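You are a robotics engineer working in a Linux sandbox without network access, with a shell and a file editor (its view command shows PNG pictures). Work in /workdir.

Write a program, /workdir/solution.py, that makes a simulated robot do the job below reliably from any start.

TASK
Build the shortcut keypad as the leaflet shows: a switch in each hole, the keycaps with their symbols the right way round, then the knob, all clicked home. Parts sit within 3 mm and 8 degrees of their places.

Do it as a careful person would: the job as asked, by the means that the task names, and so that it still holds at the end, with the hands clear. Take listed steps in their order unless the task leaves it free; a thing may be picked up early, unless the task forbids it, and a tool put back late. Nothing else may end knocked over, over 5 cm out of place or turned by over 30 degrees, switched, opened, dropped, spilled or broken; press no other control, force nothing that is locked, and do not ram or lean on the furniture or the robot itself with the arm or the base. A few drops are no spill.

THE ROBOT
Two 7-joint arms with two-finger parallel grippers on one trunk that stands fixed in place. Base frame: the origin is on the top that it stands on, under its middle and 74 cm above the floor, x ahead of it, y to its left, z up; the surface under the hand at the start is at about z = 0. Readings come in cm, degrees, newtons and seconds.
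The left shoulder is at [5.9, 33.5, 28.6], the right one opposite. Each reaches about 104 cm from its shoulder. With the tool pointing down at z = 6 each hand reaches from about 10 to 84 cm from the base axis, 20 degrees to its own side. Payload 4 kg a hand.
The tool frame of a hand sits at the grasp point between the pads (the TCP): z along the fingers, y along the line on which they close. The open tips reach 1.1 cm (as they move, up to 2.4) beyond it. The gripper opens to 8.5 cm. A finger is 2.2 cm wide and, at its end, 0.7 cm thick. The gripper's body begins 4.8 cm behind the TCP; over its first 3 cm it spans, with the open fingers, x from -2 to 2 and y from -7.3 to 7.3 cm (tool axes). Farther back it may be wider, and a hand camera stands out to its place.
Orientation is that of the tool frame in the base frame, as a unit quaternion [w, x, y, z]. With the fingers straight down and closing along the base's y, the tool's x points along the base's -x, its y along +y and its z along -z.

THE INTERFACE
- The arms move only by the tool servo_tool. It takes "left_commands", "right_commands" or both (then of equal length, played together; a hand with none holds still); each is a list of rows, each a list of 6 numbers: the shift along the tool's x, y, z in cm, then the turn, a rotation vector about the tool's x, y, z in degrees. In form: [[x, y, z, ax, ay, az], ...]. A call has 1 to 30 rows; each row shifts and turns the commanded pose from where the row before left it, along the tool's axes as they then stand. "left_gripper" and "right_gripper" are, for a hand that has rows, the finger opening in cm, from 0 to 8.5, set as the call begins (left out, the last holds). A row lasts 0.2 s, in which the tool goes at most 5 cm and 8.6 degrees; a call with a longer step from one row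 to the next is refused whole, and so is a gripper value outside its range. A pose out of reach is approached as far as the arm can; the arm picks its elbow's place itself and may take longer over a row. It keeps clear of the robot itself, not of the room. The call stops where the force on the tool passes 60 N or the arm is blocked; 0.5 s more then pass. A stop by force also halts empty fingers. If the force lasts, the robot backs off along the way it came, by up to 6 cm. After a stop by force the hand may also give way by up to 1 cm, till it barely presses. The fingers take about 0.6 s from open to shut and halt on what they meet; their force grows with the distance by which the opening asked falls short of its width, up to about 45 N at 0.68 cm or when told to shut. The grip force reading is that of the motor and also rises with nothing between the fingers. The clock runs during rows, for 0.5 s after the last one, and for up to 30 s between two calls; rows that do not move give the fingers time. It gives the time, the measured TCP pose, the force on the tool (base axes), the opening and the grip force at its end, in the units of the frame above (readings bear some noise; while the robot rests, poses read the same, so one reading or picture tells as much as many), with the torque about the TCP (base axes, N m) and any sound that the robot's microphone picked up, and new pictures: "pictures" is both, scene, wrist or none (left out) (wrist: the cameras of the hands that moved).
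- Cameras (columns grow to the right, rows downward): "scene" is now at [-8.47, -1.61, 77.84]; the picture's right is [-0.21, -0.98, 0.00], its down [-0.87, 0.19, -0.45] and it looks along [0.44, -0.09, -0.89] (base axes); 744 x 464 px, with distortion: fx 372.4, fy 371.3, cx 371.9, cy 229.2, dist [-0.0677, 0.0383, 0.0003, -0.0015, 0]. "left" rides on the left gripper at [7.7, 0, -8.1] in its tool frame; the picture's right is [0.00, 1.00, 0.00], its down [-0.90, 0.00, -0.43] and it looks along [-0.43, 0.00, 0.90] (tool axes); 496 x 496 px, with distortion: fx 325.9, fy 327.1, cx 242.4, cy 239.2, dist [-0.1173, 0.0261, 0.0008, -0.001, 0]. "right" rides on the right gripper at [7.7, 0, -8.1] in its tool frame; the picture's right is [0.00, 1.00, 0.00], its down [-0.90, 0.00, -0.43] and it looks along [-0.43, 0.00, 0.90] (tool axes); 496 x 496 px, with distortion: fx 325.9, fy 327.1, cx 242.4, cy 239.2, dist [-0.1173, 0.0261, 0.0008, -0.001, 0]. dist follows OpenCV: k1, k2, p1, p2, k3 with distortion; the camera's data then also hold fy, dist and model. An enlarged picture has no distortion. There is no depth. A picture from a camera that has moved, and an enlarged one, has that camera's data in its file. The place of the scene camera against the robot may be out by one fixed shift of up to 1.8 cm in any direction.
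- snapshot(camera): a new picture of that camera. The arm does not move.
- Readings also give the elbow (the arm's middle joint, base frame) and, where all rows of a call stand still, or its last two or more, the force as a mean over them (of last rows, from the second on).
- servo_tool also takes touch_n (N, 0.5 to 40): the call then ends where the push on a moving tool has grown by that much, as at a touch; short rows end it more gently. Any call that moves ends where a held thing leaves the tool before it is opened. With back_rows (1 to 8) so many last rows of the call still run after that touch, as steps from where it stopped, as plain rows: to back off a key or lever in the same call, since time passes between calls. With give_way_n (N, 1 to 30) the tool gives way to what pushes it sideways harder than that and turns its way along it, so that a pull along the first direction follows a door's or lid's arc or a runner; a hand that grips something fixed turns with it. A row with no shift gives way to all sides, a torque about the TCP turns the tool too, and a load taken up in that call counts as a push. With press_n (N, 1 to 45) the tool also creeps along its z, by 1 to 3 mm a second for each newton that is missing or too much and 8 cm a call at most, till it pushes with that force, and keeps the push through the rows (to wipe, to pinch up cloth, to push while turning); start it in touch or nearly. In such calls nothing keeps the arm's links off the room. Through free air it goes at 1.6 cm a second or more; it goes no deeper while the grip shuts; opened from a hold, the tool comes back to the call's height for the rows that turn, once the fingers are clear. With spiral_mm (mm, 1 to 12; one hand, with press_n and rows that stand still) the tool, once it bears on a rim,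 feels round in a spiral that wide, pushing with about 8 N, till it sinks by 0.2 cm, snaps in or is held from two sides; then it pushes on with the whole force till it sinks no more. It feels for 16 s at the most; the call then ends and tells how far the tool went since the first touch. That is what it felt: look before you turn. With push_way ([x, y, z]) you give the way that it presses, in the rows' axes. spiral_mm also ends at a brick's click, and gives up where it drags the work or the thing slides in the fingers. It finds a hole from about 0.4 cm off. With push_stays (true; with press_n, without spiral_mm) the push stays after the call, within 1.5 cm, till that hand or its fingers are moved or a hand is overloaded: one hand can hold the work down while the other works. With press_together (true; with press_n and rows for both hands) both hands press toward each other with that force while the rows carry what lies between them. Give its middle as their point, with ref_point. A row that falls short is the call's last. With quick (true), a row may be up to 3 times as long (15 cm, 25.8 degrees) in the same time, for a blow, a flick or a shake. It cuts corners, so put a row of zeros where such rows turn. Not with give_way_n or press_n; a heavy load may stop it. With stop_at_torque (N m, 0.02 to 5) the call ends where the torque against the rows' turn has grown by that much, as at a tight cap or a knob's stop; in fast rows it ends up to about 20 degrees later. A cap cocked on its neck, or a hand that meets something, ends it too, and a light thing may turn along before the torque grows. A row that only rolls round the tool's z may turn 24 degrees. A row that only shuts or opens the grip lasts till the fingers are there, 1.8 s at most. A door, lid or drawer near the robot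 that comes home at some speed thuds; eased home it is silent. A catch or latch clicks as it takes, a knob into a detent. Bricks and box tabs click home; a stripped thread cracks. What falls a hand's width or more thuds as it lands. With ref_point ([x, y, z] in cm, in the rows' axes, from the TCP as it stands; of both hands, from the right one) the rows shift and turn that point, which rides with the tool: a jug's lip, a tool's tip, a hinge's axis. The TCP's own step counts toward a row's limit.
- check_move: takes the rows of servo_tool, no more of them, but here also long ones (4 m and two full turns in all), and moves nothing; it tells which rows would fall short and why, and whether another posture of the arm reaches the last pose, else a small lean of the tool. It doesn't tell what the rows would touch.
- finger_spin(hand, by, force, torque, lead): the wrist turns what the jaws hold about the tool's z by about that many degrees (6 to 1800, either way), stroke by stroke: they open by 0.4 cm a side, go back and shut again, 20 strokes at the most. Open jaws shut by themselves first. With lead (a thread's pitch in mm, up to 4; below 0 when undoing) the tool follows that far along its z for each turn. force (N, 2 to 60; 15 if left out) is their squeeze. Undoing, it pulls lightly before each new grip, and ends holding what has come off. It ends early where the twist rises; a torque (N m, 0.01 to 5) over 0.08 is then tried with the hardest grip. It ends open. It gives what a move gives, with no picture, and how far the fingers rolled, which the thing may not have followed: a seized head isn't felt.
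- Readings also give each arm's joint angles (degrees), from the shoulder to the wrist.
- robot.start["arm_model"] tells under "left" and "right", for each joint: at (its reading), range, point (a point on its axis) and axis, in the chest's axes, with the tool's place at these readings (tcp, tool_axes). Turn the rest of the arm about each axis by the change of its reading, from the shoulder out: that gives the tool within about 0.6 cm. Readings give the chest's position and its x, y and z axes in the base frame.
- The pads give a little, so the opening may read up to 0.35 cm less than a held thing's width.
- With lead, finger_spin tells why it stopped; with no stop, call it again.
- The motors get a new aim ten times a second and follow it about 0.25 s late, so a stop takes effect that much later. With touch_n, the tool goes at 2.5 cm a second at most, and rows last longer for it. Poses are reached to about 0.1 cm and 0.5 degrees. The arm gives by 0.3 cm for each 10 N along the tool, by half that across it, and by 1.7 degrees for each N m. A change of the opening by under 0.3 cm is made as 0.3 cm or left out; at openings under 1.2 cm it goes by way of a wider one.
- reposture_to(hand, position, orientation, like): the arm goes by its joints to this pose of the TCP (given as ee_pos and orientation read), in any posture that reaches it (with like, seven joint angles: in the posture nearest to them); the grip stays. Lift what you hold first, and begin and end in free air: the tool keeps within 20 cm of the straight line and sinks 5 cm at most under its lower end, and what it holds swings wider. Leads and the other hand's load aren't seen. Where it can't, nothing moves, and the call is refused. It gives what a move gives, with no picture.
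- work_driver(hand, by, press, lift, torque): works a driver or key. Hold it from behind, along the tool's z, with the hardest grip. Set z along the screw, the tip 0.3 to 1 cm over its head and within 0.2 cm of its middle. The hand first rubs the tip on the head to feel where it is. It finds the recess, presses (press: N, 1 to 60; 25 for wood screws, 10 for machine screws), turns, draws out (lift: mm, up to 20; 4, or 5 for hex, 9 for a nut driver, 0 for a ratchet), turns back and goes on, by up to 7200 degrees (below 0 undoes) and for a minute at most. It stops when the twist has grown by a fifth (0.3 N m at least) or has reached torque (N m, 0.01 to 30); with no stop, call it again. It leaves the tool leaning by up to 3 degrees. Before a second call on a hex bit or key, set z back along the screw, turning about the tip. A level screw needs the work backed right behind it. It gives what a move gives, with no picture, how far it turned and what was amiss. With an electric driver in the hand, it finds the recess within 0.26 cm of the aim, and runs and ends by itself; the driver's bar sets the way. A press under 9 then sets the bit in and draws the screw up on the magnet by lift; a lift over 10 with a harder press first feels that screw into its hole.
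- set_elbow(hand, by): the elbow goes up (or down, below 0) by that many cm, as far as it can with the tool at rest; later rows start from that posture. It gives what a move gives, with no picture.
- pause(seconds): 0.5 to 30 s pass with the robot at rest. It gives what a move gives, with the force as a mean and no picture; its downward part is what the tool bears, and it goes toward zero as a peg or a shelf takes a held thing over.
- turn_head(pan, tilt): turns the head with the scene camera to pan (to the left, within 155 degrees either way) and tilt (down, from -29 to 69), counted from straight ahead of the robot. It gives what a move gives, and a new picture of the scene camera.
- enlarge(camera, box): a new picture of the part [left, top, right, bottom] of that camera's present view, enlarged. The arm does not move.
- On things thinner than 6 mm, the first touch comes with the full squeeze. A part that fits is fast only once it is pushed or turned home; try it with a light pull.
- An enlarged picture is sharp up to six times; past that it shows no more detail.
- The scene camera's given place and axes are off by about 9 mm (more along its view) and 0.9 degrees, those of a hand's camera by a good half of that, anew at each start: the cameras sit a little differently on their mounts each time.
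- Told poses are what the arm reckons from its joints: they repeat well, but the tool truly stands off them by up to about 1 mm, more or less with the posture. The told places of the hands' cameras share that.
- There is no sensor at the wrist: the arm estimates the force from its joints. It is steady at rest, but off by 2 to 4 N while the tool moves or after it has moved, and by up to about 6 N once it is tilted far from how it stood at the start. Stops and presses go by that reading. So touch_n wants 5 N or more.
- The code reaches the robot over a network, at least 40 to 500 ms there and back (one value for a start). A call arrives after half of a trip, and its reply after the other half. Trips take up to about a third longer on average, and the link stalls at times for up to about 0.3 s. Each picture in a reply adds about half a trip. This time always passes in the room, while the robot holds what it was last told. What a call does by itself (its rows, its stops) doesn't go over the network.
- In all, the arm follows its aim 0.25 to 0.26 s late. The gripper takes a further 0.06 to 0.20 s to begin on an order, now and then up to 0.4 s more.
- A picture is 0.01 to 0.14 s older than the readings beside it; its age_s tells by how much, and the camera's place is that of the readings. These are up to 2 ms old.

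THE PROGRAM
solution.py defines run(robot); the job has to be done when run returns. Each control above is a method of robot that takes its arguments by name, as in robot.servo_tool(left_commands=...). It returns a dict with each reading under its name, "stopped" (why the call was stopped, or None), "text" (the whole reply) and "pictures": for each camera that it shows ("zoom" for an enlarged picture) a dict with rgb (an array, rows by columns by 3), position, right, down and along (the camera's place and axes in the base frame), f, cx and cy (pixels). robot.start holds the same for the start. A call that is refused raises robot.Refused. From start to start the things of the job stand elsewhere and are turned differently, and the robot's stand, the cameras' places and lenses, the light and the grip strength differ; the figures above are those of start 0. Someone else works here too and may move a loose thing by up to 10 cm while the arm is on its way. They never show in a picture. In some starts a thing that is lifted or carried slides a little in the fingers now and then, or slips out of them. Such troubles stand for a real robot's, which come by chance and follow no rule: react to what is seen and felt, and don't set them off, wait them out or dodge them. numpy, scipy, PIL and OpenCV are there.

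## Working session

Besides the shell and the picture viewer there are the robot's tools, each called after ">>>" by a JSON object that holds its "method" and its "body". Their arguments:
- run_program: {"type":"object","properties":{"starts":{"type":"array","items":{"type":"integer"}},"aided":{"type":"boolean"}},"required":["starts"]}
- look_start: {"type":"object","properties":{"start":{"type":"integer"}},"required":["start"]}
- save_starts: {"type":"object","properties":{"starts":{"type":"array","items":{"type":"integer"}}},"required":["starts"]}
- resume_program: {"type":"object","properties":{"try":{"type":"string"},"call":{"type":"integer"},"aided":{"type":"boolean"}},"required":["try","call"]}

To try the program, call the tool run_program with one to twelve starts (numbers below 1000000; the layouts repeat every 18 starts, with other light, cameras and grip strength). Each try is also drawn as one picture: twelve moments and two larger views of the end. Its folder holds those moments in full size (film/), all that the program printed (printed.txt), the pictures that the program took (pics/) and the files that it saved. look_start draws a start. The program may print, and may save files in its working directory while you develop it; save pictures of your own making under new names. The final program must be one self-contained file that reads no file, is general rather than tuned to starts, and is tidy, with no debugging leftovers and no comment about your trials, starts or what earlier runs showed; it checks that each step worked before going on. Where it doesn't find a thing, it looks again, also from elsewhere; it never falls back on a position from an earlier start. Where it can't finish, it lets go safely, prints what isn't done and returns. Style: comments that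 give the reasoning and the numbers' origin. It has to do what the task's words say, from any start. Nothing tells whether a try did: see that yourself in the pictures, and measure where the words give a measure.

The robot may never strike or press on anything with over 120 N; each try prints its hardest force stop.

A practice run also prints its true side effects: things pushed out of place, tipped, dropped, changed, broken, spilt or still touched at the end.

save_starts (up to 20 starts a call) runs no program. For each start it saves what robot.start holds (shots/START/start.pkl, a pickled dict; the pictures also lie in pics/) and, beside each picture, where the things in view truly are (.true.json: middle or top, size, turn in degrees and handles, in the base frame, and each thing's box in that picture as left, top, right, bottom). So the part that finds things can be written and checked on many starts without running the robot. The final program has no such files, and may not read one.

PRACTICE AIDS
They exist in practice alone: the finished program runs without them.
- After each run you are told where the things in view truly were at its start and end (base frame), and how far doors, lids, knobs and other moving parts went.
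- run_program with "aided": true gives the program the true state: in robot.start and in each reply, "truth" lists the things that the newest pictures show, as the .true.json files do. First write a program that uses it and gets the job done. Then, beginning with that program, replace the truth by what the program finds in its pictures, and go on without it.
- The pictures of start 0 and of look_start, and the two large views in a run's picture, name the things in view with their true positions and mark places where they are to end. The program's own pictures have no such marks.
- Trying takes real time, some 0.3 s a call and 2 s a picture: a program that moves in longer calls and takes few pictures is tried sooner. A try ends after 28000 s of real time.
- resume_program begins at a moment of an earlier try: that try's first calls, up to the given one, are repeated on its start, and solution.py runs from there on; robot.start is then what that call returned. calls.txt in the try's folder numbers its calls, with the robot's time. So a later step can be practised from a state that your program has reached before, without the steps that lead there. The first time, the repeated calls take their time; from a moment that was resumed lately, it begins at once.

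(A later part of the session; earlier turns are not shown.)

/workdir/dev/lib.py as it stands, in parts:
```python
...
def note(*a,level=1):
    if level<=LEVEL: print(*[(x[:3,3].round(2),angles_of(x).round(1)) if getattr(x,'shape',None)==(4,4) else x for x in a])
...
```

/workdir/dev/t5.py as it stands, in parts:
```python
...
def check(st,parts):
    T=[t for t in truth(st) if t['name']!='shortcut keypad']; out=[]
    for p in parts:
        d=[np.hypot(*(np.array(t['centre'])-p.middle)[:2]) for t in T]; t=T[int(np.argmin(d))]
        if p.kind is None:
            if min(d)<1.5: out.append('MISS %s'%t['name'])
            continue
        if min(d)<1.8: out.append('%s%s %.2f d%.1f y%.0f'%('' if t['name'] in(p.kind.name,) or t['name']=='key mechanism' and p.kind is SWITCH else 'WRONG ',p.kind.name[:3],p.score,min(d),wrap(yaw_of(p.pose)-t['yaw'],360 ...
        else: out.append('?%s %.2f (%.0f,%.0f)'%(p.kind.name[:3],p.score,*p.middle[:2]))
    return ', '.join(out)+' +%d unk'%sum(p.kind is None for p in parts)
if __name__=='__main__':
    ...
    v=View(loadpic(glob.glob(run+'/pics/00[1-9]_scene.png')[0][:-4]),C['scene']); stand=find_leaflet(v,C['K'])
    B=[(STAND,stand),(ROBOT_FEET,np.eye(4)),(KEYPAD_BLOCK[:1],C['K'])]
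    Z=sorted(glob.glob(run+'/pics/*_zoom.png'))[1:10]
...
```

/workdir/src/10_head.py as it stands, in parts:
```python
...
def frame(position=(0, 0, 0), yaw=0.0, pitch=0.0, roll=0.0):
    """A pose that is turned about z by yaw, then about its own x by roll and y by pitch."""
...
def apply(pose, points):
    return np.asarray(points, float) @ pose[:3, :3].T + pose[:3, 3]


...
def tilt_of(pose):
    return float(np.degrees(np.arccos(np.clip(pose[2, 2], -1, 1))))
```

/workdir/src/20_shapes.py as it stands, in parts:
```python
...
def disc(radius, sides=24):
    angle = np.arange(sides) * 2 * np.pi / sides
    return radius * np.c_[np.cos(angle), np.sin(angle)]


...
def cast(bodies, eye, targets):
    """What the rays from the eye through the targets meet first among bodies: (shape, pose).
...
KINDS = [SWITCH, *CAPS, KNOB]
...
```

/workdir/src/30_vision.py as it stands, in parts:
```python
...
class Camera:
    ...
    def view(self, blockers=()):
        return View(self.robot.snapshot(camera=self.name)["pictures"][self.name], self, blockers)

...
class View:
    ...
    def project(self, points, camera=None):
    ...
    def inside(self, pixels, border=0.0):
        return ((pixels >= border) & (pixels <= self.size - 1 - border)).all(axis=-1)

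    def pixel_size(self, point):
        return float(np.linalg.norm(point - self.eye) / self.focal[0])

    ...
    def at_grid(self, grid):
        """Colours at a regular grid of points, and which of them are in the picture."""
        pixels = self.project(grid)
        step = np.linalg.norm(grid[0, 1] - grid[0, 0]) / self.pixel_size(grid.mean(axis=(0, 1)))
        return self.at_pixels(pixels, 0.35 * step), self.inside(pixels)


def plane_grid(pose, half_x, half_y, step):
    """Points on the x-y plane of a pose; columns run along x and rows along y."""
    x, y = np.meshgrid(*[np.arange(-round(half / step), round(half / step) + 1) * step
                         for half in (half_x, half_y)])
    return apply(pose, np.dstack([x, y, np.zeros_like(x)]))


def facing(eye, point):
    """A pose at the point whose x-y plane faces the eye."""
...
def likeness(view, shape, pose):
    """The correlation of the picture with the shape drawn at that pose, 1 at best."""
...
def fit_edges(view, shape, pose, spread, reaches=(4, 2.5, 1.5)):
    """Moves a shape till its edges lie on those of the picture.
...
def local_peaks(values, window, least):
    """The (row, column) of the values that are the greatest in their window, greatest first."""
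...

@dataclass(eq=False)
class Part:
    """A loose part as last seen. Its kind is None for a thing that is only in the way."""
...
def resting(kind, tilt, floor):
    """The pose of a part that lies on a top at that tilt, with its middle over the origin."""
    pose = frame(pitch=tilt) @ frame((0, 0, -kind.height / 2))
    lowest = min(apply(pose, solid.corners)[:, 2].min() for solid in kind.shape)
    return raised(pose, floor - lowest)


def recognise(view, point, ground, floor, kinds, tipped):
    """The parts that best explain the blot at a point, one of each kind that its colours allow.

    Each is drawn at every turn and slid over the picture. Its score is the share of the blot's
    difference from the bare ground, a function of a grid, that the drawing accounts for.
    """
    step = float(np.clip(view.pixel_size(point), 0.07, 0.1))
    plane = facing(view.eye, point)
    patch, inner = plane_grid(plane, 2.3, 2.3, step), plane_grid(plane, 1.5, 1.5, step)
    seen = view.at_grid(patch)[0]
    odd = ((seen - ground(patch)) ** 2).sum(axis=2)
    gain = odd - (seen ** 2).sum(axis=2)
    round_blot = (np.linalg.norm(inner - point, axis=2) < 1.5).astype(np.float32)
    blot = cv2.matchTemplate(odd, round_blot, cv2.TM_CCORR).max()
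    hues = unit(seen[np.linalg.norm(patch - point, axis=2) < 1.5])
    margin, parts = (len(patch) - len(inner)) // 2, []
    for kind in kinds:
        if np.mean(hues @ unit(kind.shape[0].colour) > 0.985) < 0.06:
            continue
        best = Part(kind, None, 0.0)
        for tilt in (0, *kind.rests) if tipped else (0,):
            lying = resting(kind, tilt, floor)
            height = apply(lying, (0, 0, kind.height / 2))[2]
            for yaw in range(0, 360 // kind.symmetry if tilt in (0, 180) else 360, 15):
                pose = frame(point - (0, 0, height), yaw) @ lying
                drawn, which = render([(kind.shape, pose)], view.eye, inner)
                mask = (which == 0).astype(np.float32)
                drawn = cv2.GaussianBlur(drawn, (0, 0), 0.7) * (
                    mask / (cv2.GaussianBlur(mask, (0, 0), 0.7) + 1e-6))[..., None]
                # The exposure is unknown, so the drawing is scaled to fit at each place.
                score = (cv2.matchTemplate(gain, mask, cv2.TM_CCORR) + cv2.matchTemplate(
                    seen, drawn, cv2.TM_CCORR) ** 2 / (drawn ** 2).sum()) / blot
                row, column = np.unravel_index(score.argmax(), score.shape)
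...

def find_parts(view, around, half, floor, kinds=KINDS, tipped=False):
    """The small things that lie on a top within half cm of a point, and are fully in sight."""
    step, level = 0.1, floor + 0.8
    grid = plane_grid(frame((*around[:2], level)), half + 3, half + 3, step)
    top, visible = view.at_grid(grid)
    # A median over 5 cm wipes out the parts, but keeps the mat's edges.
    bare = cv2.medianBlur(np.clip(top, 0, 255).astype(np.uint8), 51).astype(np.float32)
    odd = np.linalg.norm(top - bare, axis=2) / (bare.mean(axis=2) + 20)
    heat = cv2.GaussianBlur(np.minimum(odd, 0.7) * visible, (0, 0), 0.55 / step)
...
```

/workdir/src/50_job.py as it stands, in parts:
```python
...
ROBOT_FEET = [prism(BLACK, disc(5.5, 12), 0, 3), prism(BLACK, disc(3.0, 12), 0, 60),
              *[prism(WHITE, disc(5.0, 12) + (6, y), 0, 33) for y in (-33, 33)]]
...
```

View /workdir/tmp/m.png

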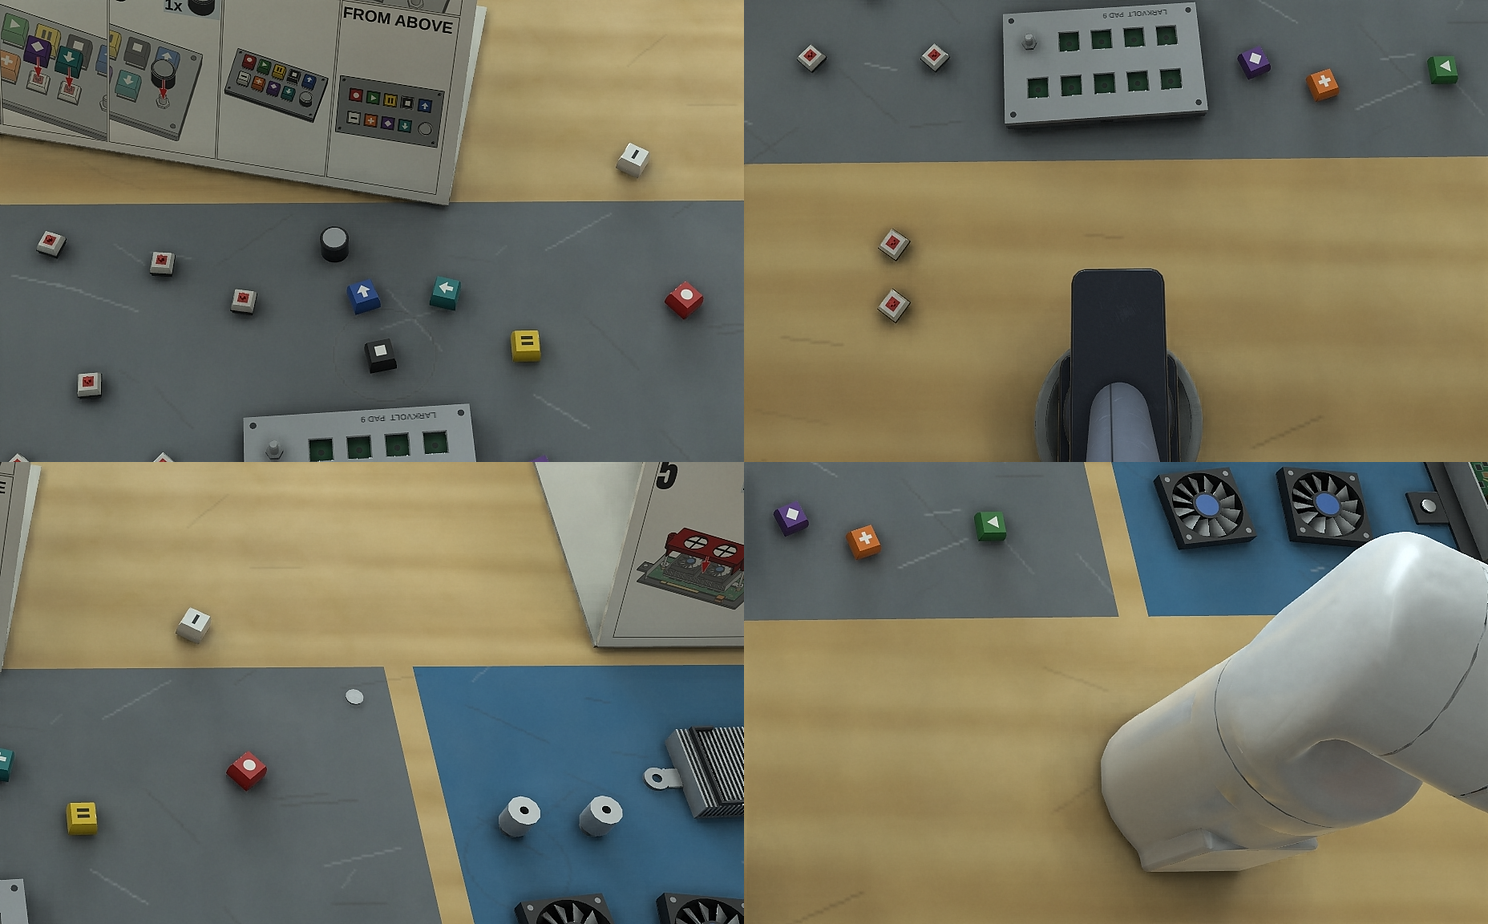

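```bash
cd /workdir && python - <<'E'
s=open('src/30_vision.py').read()
old=s[s.index("def find_parts("):]
new='''def refine(view, part):
    """The part with its edges fitted, and scored by how well the picture then agrees."""
    shape, pixel = part.kind.shape, view.pixel_size(part.middle)
    reaches = np.maximum(np.array([0.16, 0.1, 0.05]) / pixel, 1.5)
    pose, support = fit_edges(view, shape, part.pose, (0.2, 0.2, 0.03, 6, 0, 0)
                              if tilt_of(part.pose) < 1 else (0.1, 0.1, 0.1, 3, 3, 3), reaches)
    # The outline says nothing about the symbol's way round.
    turns = [pose @ frame(yaw=yaw) for yaw in range(0, max(360 // part.kind.symmetry, 1), 90)]
    scores = [likeness(view, shape, turned) for turned in turns]
    part.dbg = (round(part.score, 2), round(support, 2), np.round(scores, 2).tolist())  #dbg
    result = Part(part.kind, turns[np.argmax(scores)], (part.score + support + max(scores)) / 3)
    result.dbg = part.dbg  #dbg
    return result


def in_sight(view, point):
    """Whether a part with its middle there would be in the picture, and mostly uncovered."""
    outline = apply(facing(view.eye, point), np.c_[disc(1.3, 8), np.zeros(8)])
    which, _, _, depth = cast(view.blockers, view.eye, np.vstack([point, outline]))
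    hidden = (which >= 0) & (depth < 1 + 1.0 / np.linalg.norm(point - view.eye))
    return not hidden[0] and hidden.sum() <= 3 and view.inside(view.project(outline)).all()


def find_parts(view, around, half, floor=0.0, tipped=False):
    """The small things that lie on a top within half cm of a point, and are in sight."""
    step, level = 0.1, floor + 0.8
    grid = plane_grid(frame((*around[:2], level)), half + 3, half + 3, step)
    top, visible = view.at_grid(grid)
    # A median over 5 cm wipes out the parts, but keeps the mat's edges.
    bare = cv2.medianBlur(np.clip(top, 0, 255).astype(np.uint8), 51).astype(np.float32)
    odd = np.linalg.norm(top - bare, axis=2) / (bare.mean(axis=2) + 20)
    heat = cv2.GaussianBlur(np.minimum(odd, 0.7) * visible, (0, 0), 0.55 / step)

    def ground(points):
        rays = points - view.eye
        flat = view.eye[:2] + rays[..., :2] * (level - view.eye[2]) / rays[..., 2:]
        return cv2.remap(bare, ((flat - grid[0, 0, :2]) / step).astype(np.float32), None,
                         cv2.INTER_LINEAR, borderMode=cv2.BORDER_REPLICATE)

    def best_of(point, lying):
        options = sorted(recognise(view, point, ground, floor, lying), key=lambda part: -part.score)
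        return [refine(view, part) for part in options[:2] if part.score > 0.35]

    parts = []
    for peak in local_peaks(heat, 19, 0.17):
        point = grid[peak]
        if np.abs(point - around)[:2].max() > half or not in_sight(view, point):
            continue
        options = best_of(point, False)
        if tipped and all(part.score < SURE for part in options):
            options += best_of(point, True)
        part = max(options, key=lambda part: part.score, default=None)
        if options: note("   blot", point[:2].round(1), round(float(heat[peak]), 2), [(o.kind.name[:6], round(tilt_of(o.pose)), round(o.score, 2), o.dbg) for o in sorted(options, key=lambda o: -o.score)[:2]], level=3)  #dbg
        if part is None or part.score < LIKELY:
            part = Part(None, frame((*point[:2], floor)), 0.0)
        parts.append(part)
    return parts


'''
s=s.replace(old,new)
s=s.replace("def recognise(view, point, ground, floor, kinds, tipped):","def recognise(view, point, ground, floor, lying):")
s=s.replace("    for kind in kinds:\n","    for kind in KINDS:\n")
s=s.replace("""        for tilt in (0, *kind.rests) if tipped else (0,):
            lying = resting(kind, tilt, floor)
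            height = apply(lying, (0, 0, kind.height / 2))[2]""","""        for tilt in kind.rests if lying else (0,):
            rest = resting(kind, tilt, floor)
            height = apply(rest, (0, 0, kind.height / 2))[2]""")
s=s.replace("yaw) @ lying","yaw) @ rest")
s=s.replace('''@dataclass(eq=False)
class Part:''','''# Scores from which a thing counts as a part, and from which no other reading is tried.
LIKELY, SURE = 0.55, 0.7


@dataclass(eq=False)
class Part:''')
open('src/30_vision.py','w').write(s)
s=open('dev/t5.py').read()
s=s.replace("(ROBOT_FEET,np.eye(4)),","")
s=s.replace("'%s%s %.2f d%.1f y%.0f'%(","'%s%s %.2f d%.1f y%.0f'%(").replace("    return ', '.join(out)","    if os.environ.get('V'): print('     ',[(p.kind.name[:3],p.dbg) for p in parts if p.kind])\n    return ', '.join(out)")
open('dev/t5.py','w').write(s)
E
V=1 python dev/t5.py runs/009_start0 runs/009_start1 | grep -v '\[\]' | cut -c1-330
```

```text
leaflet [ 49.4  15.5 257.8] [0.76, 0.76, 0.76, 0.76, 0.54, 0.54, 0.35, 0.28]
      [('ora', (0.79, 0.97, [0.97])), ('gre', (0.76, 0.98, [0.97, 0.85, 0.8, 0.84]))]
12 -30 ?ora 0.91 (22,-15), gre 0.90 d0.1 y-0 +13 unk 1.2s
      [('ora', (0.8, 1.0, [0.97])), ('pur', (0.74, 0.93, [0.97])), ('swi', (0.64, 0.93, [0.95])), ('swi', (0.45, 0.95, [0.93])), ('swi', (0.5, 1.0, [0.95]))]
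12 0 ?ora 0.92 (22,-15), ?pur 0.88 (24,-10), swi 0.84 d0.1 y-0, swi 0.78 d0.1 y2, swi 0.81 d0.1 y2 +6 unk 0.7s
      [('swi', (0.44, 1.0, [0.93])), ('swi', (0.61, 0.96, [0.95])), ('swi', (0.62, 0.98, [0.95])), ('swi', (0.48, 0.93, [0.93]))]
12 28 swi 0.79 d0.1 y1, swi 0.84 d0.1 y0, swi 0.85 d0.1 y-0, swi 0.78 d0.1 y1 +5 unk 0.5s
      [('red', (0.76, 0.96, [0.95])), ('whi', (0.59, 0.48, [0.67, 0.68])), ('whi', (0.6, 0.47, [0.68, 0.68])), ('whi', (0.66, 0.97, [0.93, 0.65]))]
42 -30 red 0.89 d0.1 y0, ?whi 0.58 (33,-43), ?whi 0.58 (33,-38), whi 0.85 d0.2 y0 +9 unk 1.1s
      [('yel', (0.72, 0.98, [0.95, 0.87])), ('kno', (0.89, 0.93, [0.98])), ('bla', (0.85, 0.97, [0.97])), ('blu', (0.79, 0.97, [0.97, 0.88, 0.88, 0.88])), ('tea', (0.74, 0.95, [0.95, 0.86, 0.87, 0.87])), ('swi', (0.65, 1.0, [0.95])), ('swi', (0.66, 0.97, [0.96]))]
42 0 yel 0.88 d0.1 y0, ?kno 0.93 (41,3), bla 0.93 d0.1 y0, blu 0.91 d0.1 y0, ?tea 0.88 (37,-5), swi 0.87 d0.1 y-1, swi 0.86 d0.1 y-1 +3 unk 0.7s
      [('swi', (0.62, 0.98, [0.95])), ('swi', (0.61, 0.98, [0.96])), ('swi', (0.65, 0.99, [0.95])), ('swi', (0.67, 0.99, [0.96]))]
42 28 swi 0.85 d0.1 y-1, swi 0.85 d0.2 y-1, swi 0.86 d0.1 y-1, swi 0.87 d0.1 y0 +7 unk 0.6s
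70 -30  +6 unk 0.5s
70 0  +1 unk 0.1s
70 28  +0 unk 0.0s
      [('bla', (0.81, 0.96, [0.99])), ('pur', (0.77, 0.85, [0.97]))]
wrist bla 0.92 d0.1 y0, ?pur 0.87 (24,-10) +0 unk 0.2s
      [('bla', (0.8, 0.89, [0.99])), ('pur', (0.77, 0.96, [0.93]))]
wrist bla 0.89 d0.1 y0, ?pur 0.88 (24,-10) +1 unk 0.2s
      [('ora', (0.77, 0.98, [0.92])), ('yel', (0.76, 0.98, [0.97, 0.88])), ('bla', (0.83, 1.0, [0.99])), ('blu', (0.77, 0.97, [0.98, 0.88, 0.89, 0.88])), ('tea', (0.73, 0.85, [0.98, 0.87, 0.88, 0.87])), ('pur', (0.82, 0.98, [0.98]))]
wrist ?ora 0.89 (22,-15), yel 0.90 d0.1 y-0, bla 0.94 d0.1 y0, blu 0.91 d0.1 y0, ?tea 0.85 (37,-5), ?pur 0.93 (24,-10) +0 unk 0.5s
      [('kno', (0.91, 0.96, [0.98])), ('bla', (0.82, 0.9, [0.98])), ('blu', (0.79, 1.0, [0.96, 0.88, 0.89, 0.88])), ('tea', (0.74, 0.97, [0.96, 0.87, 0.88, 0.88])), ('swi', (0.66, 0.87, [0.93])), ('swi', (0.65, 0.96, [0.93]))]
wrist ?kno 0.95 (41,3), bla 0.90 d0.1 y0, blu 0.92 d0.1 y-1, ?tea 0.89 (37,-5), swi 0.82 d0.1 y-1, swi 0.85 d0.1 y-0 +1 unk 0.5s
leaflet [51.5 18.6  0.1] [0.78, 0.78, 0.78, 0.35, 0.44, 0.35, 0.35, 0.27]
      [('swi', (0.49, 0.97, [0.96]))]
12 -30 swi 0.80 d0.2 y-0 +6 unk 0.4s
      [('swi', (0.62, 0.97, [0.95])), ('swi', (0.7, 1.0, [0.96])), ('swi', (0.7, 1.0, [0.97]))]
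12 0 swi 0.85 d0.2 y-0, swi 0.89 d0.2 y0, swi 0.89 d0.2 y1 +9 unk 0.7s
12 28  +6 unk 0.3s
      [('swi', (0.59, 1.0, [0.96]))]
42 -30 swi 0.85 d0.3 y-0 +0 unk 0.1s
      [('kno', (0.9, 0.96, [0.98])), ('bla', (0.8, 0.99, [0.97])), ('blu', (0.81, 0.95, [0.98, 0.91, 0.91, 0.9])), ('swi', (0.72, 0.99, [0.97])), ('swi', (0.71, 1.0, [0.96])), ('swi', (0.67, 0.99, [0.96])), ('swi', (0.65, 1.0, [0.96]))]
42 0 ?kno 0.94 (52,6), bla 0.92 d0.3 y-1, blu 0.91 d0.3 y0, swi 0.89 d0.2 y-0, swi 0.89 d0.2 y0, swi 0.87 d0.2 y-0, swi 0.87 d0.3 y-0 +0 unk 0.5s
42 28  +1 unk 0.1s
      [('red', (0.81, 0.99, [0.98]))]
70 -30 red 0.93 d0.3 y-0 +0 unk 0.1s
      [('ora', (0.85, 0.95, [0.98])), ('yel', (0.82, 0.98, [0.98, 0.92])), ('gre', (0.58, 0.98, [0.97, 0.88, 0.83, 0.87])), ('whi', (0.63, 0.47, [0.67, 0.67])), ('tea', (0.79, 0.97, [0.97, 0.91, 0.91, 0.89])), ('pur', (0.8, 0.92, [0.98])), ('whi', (0.69, 1.0, [0.96, 0.63]))]
70 0 ?ora 0.93 (64,-3), yel 0.92 d0.3 y1, gre 0.84 d0.4 y-1, ?whi 0.59 (84,2), ?tea 0.91 (60,3), ?pur 0.90 (60,-7), whi 0.88 d0.3 y-0 +12 unk 1.9s
70 28  +4 unk 0.3s
      [('blu', (0.79, 0.93, [0.97, 0.89, 0.9, 0.9])), ('bla', (0.79, 0.91, [0.98])), ('swi', (0.69, 0.99, [0.97]))]
wrist blu 0.90 d0.3 y0, bla 0.89 d0.2 y-0, swi 0.88 d0.2 y-0 +0 unk 0.3s
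      [('bla', (0.83, 0.9, [0.97]))]
wrist bla 0.90 d0.3 y-0 +1 unk 0.2s
      [('bla', (0.81, 1.0, [0.98])), ('blu', (0.76, 0.96, [0.98, 0.89, 0.89, 0.89])), ('swi', (0.64, 1.0, [0.95])), ('swi', (0.61, 0.98, [0.95]))]
wrist bla 0.93 d0.2 y-1, blu 0.90 d0.3 y-1, swi 0.87 d0.3 y1, swi 0.85 d0.3 y-0 +0 unk 0.3s
      [('kno', (0.89, 0.96, [0.97])), ('tea', (0.76, 0.97, [0.95, 0.9, 0.9, 0.89])), ('pur', (0.77, 0.94, [0.97])), ('bla', (0.8, 0.97, [0.98])), ('blu', (0.77, 0.97, [0.97, 0.89, 0.9, 0.9])), ('swi', (0.65, 0.91, [0.96])), ('swi', (0.63, 0.95, [0.96])), ('swi', (0.69, 0.94, [0.95]))]
wrist ?kno 0.94 (52,6), ?tea 0.89 (60,3), ?pur 0.90 (60,-7), bla 0.92 d0.2 y-0, blu 0.90 d0.3 y0, swi 0.84 d0.3 y1, swi 0.85 d0.2 y-0, swi 0.86 d0.2 y-0 +0 unk 0.6s
```

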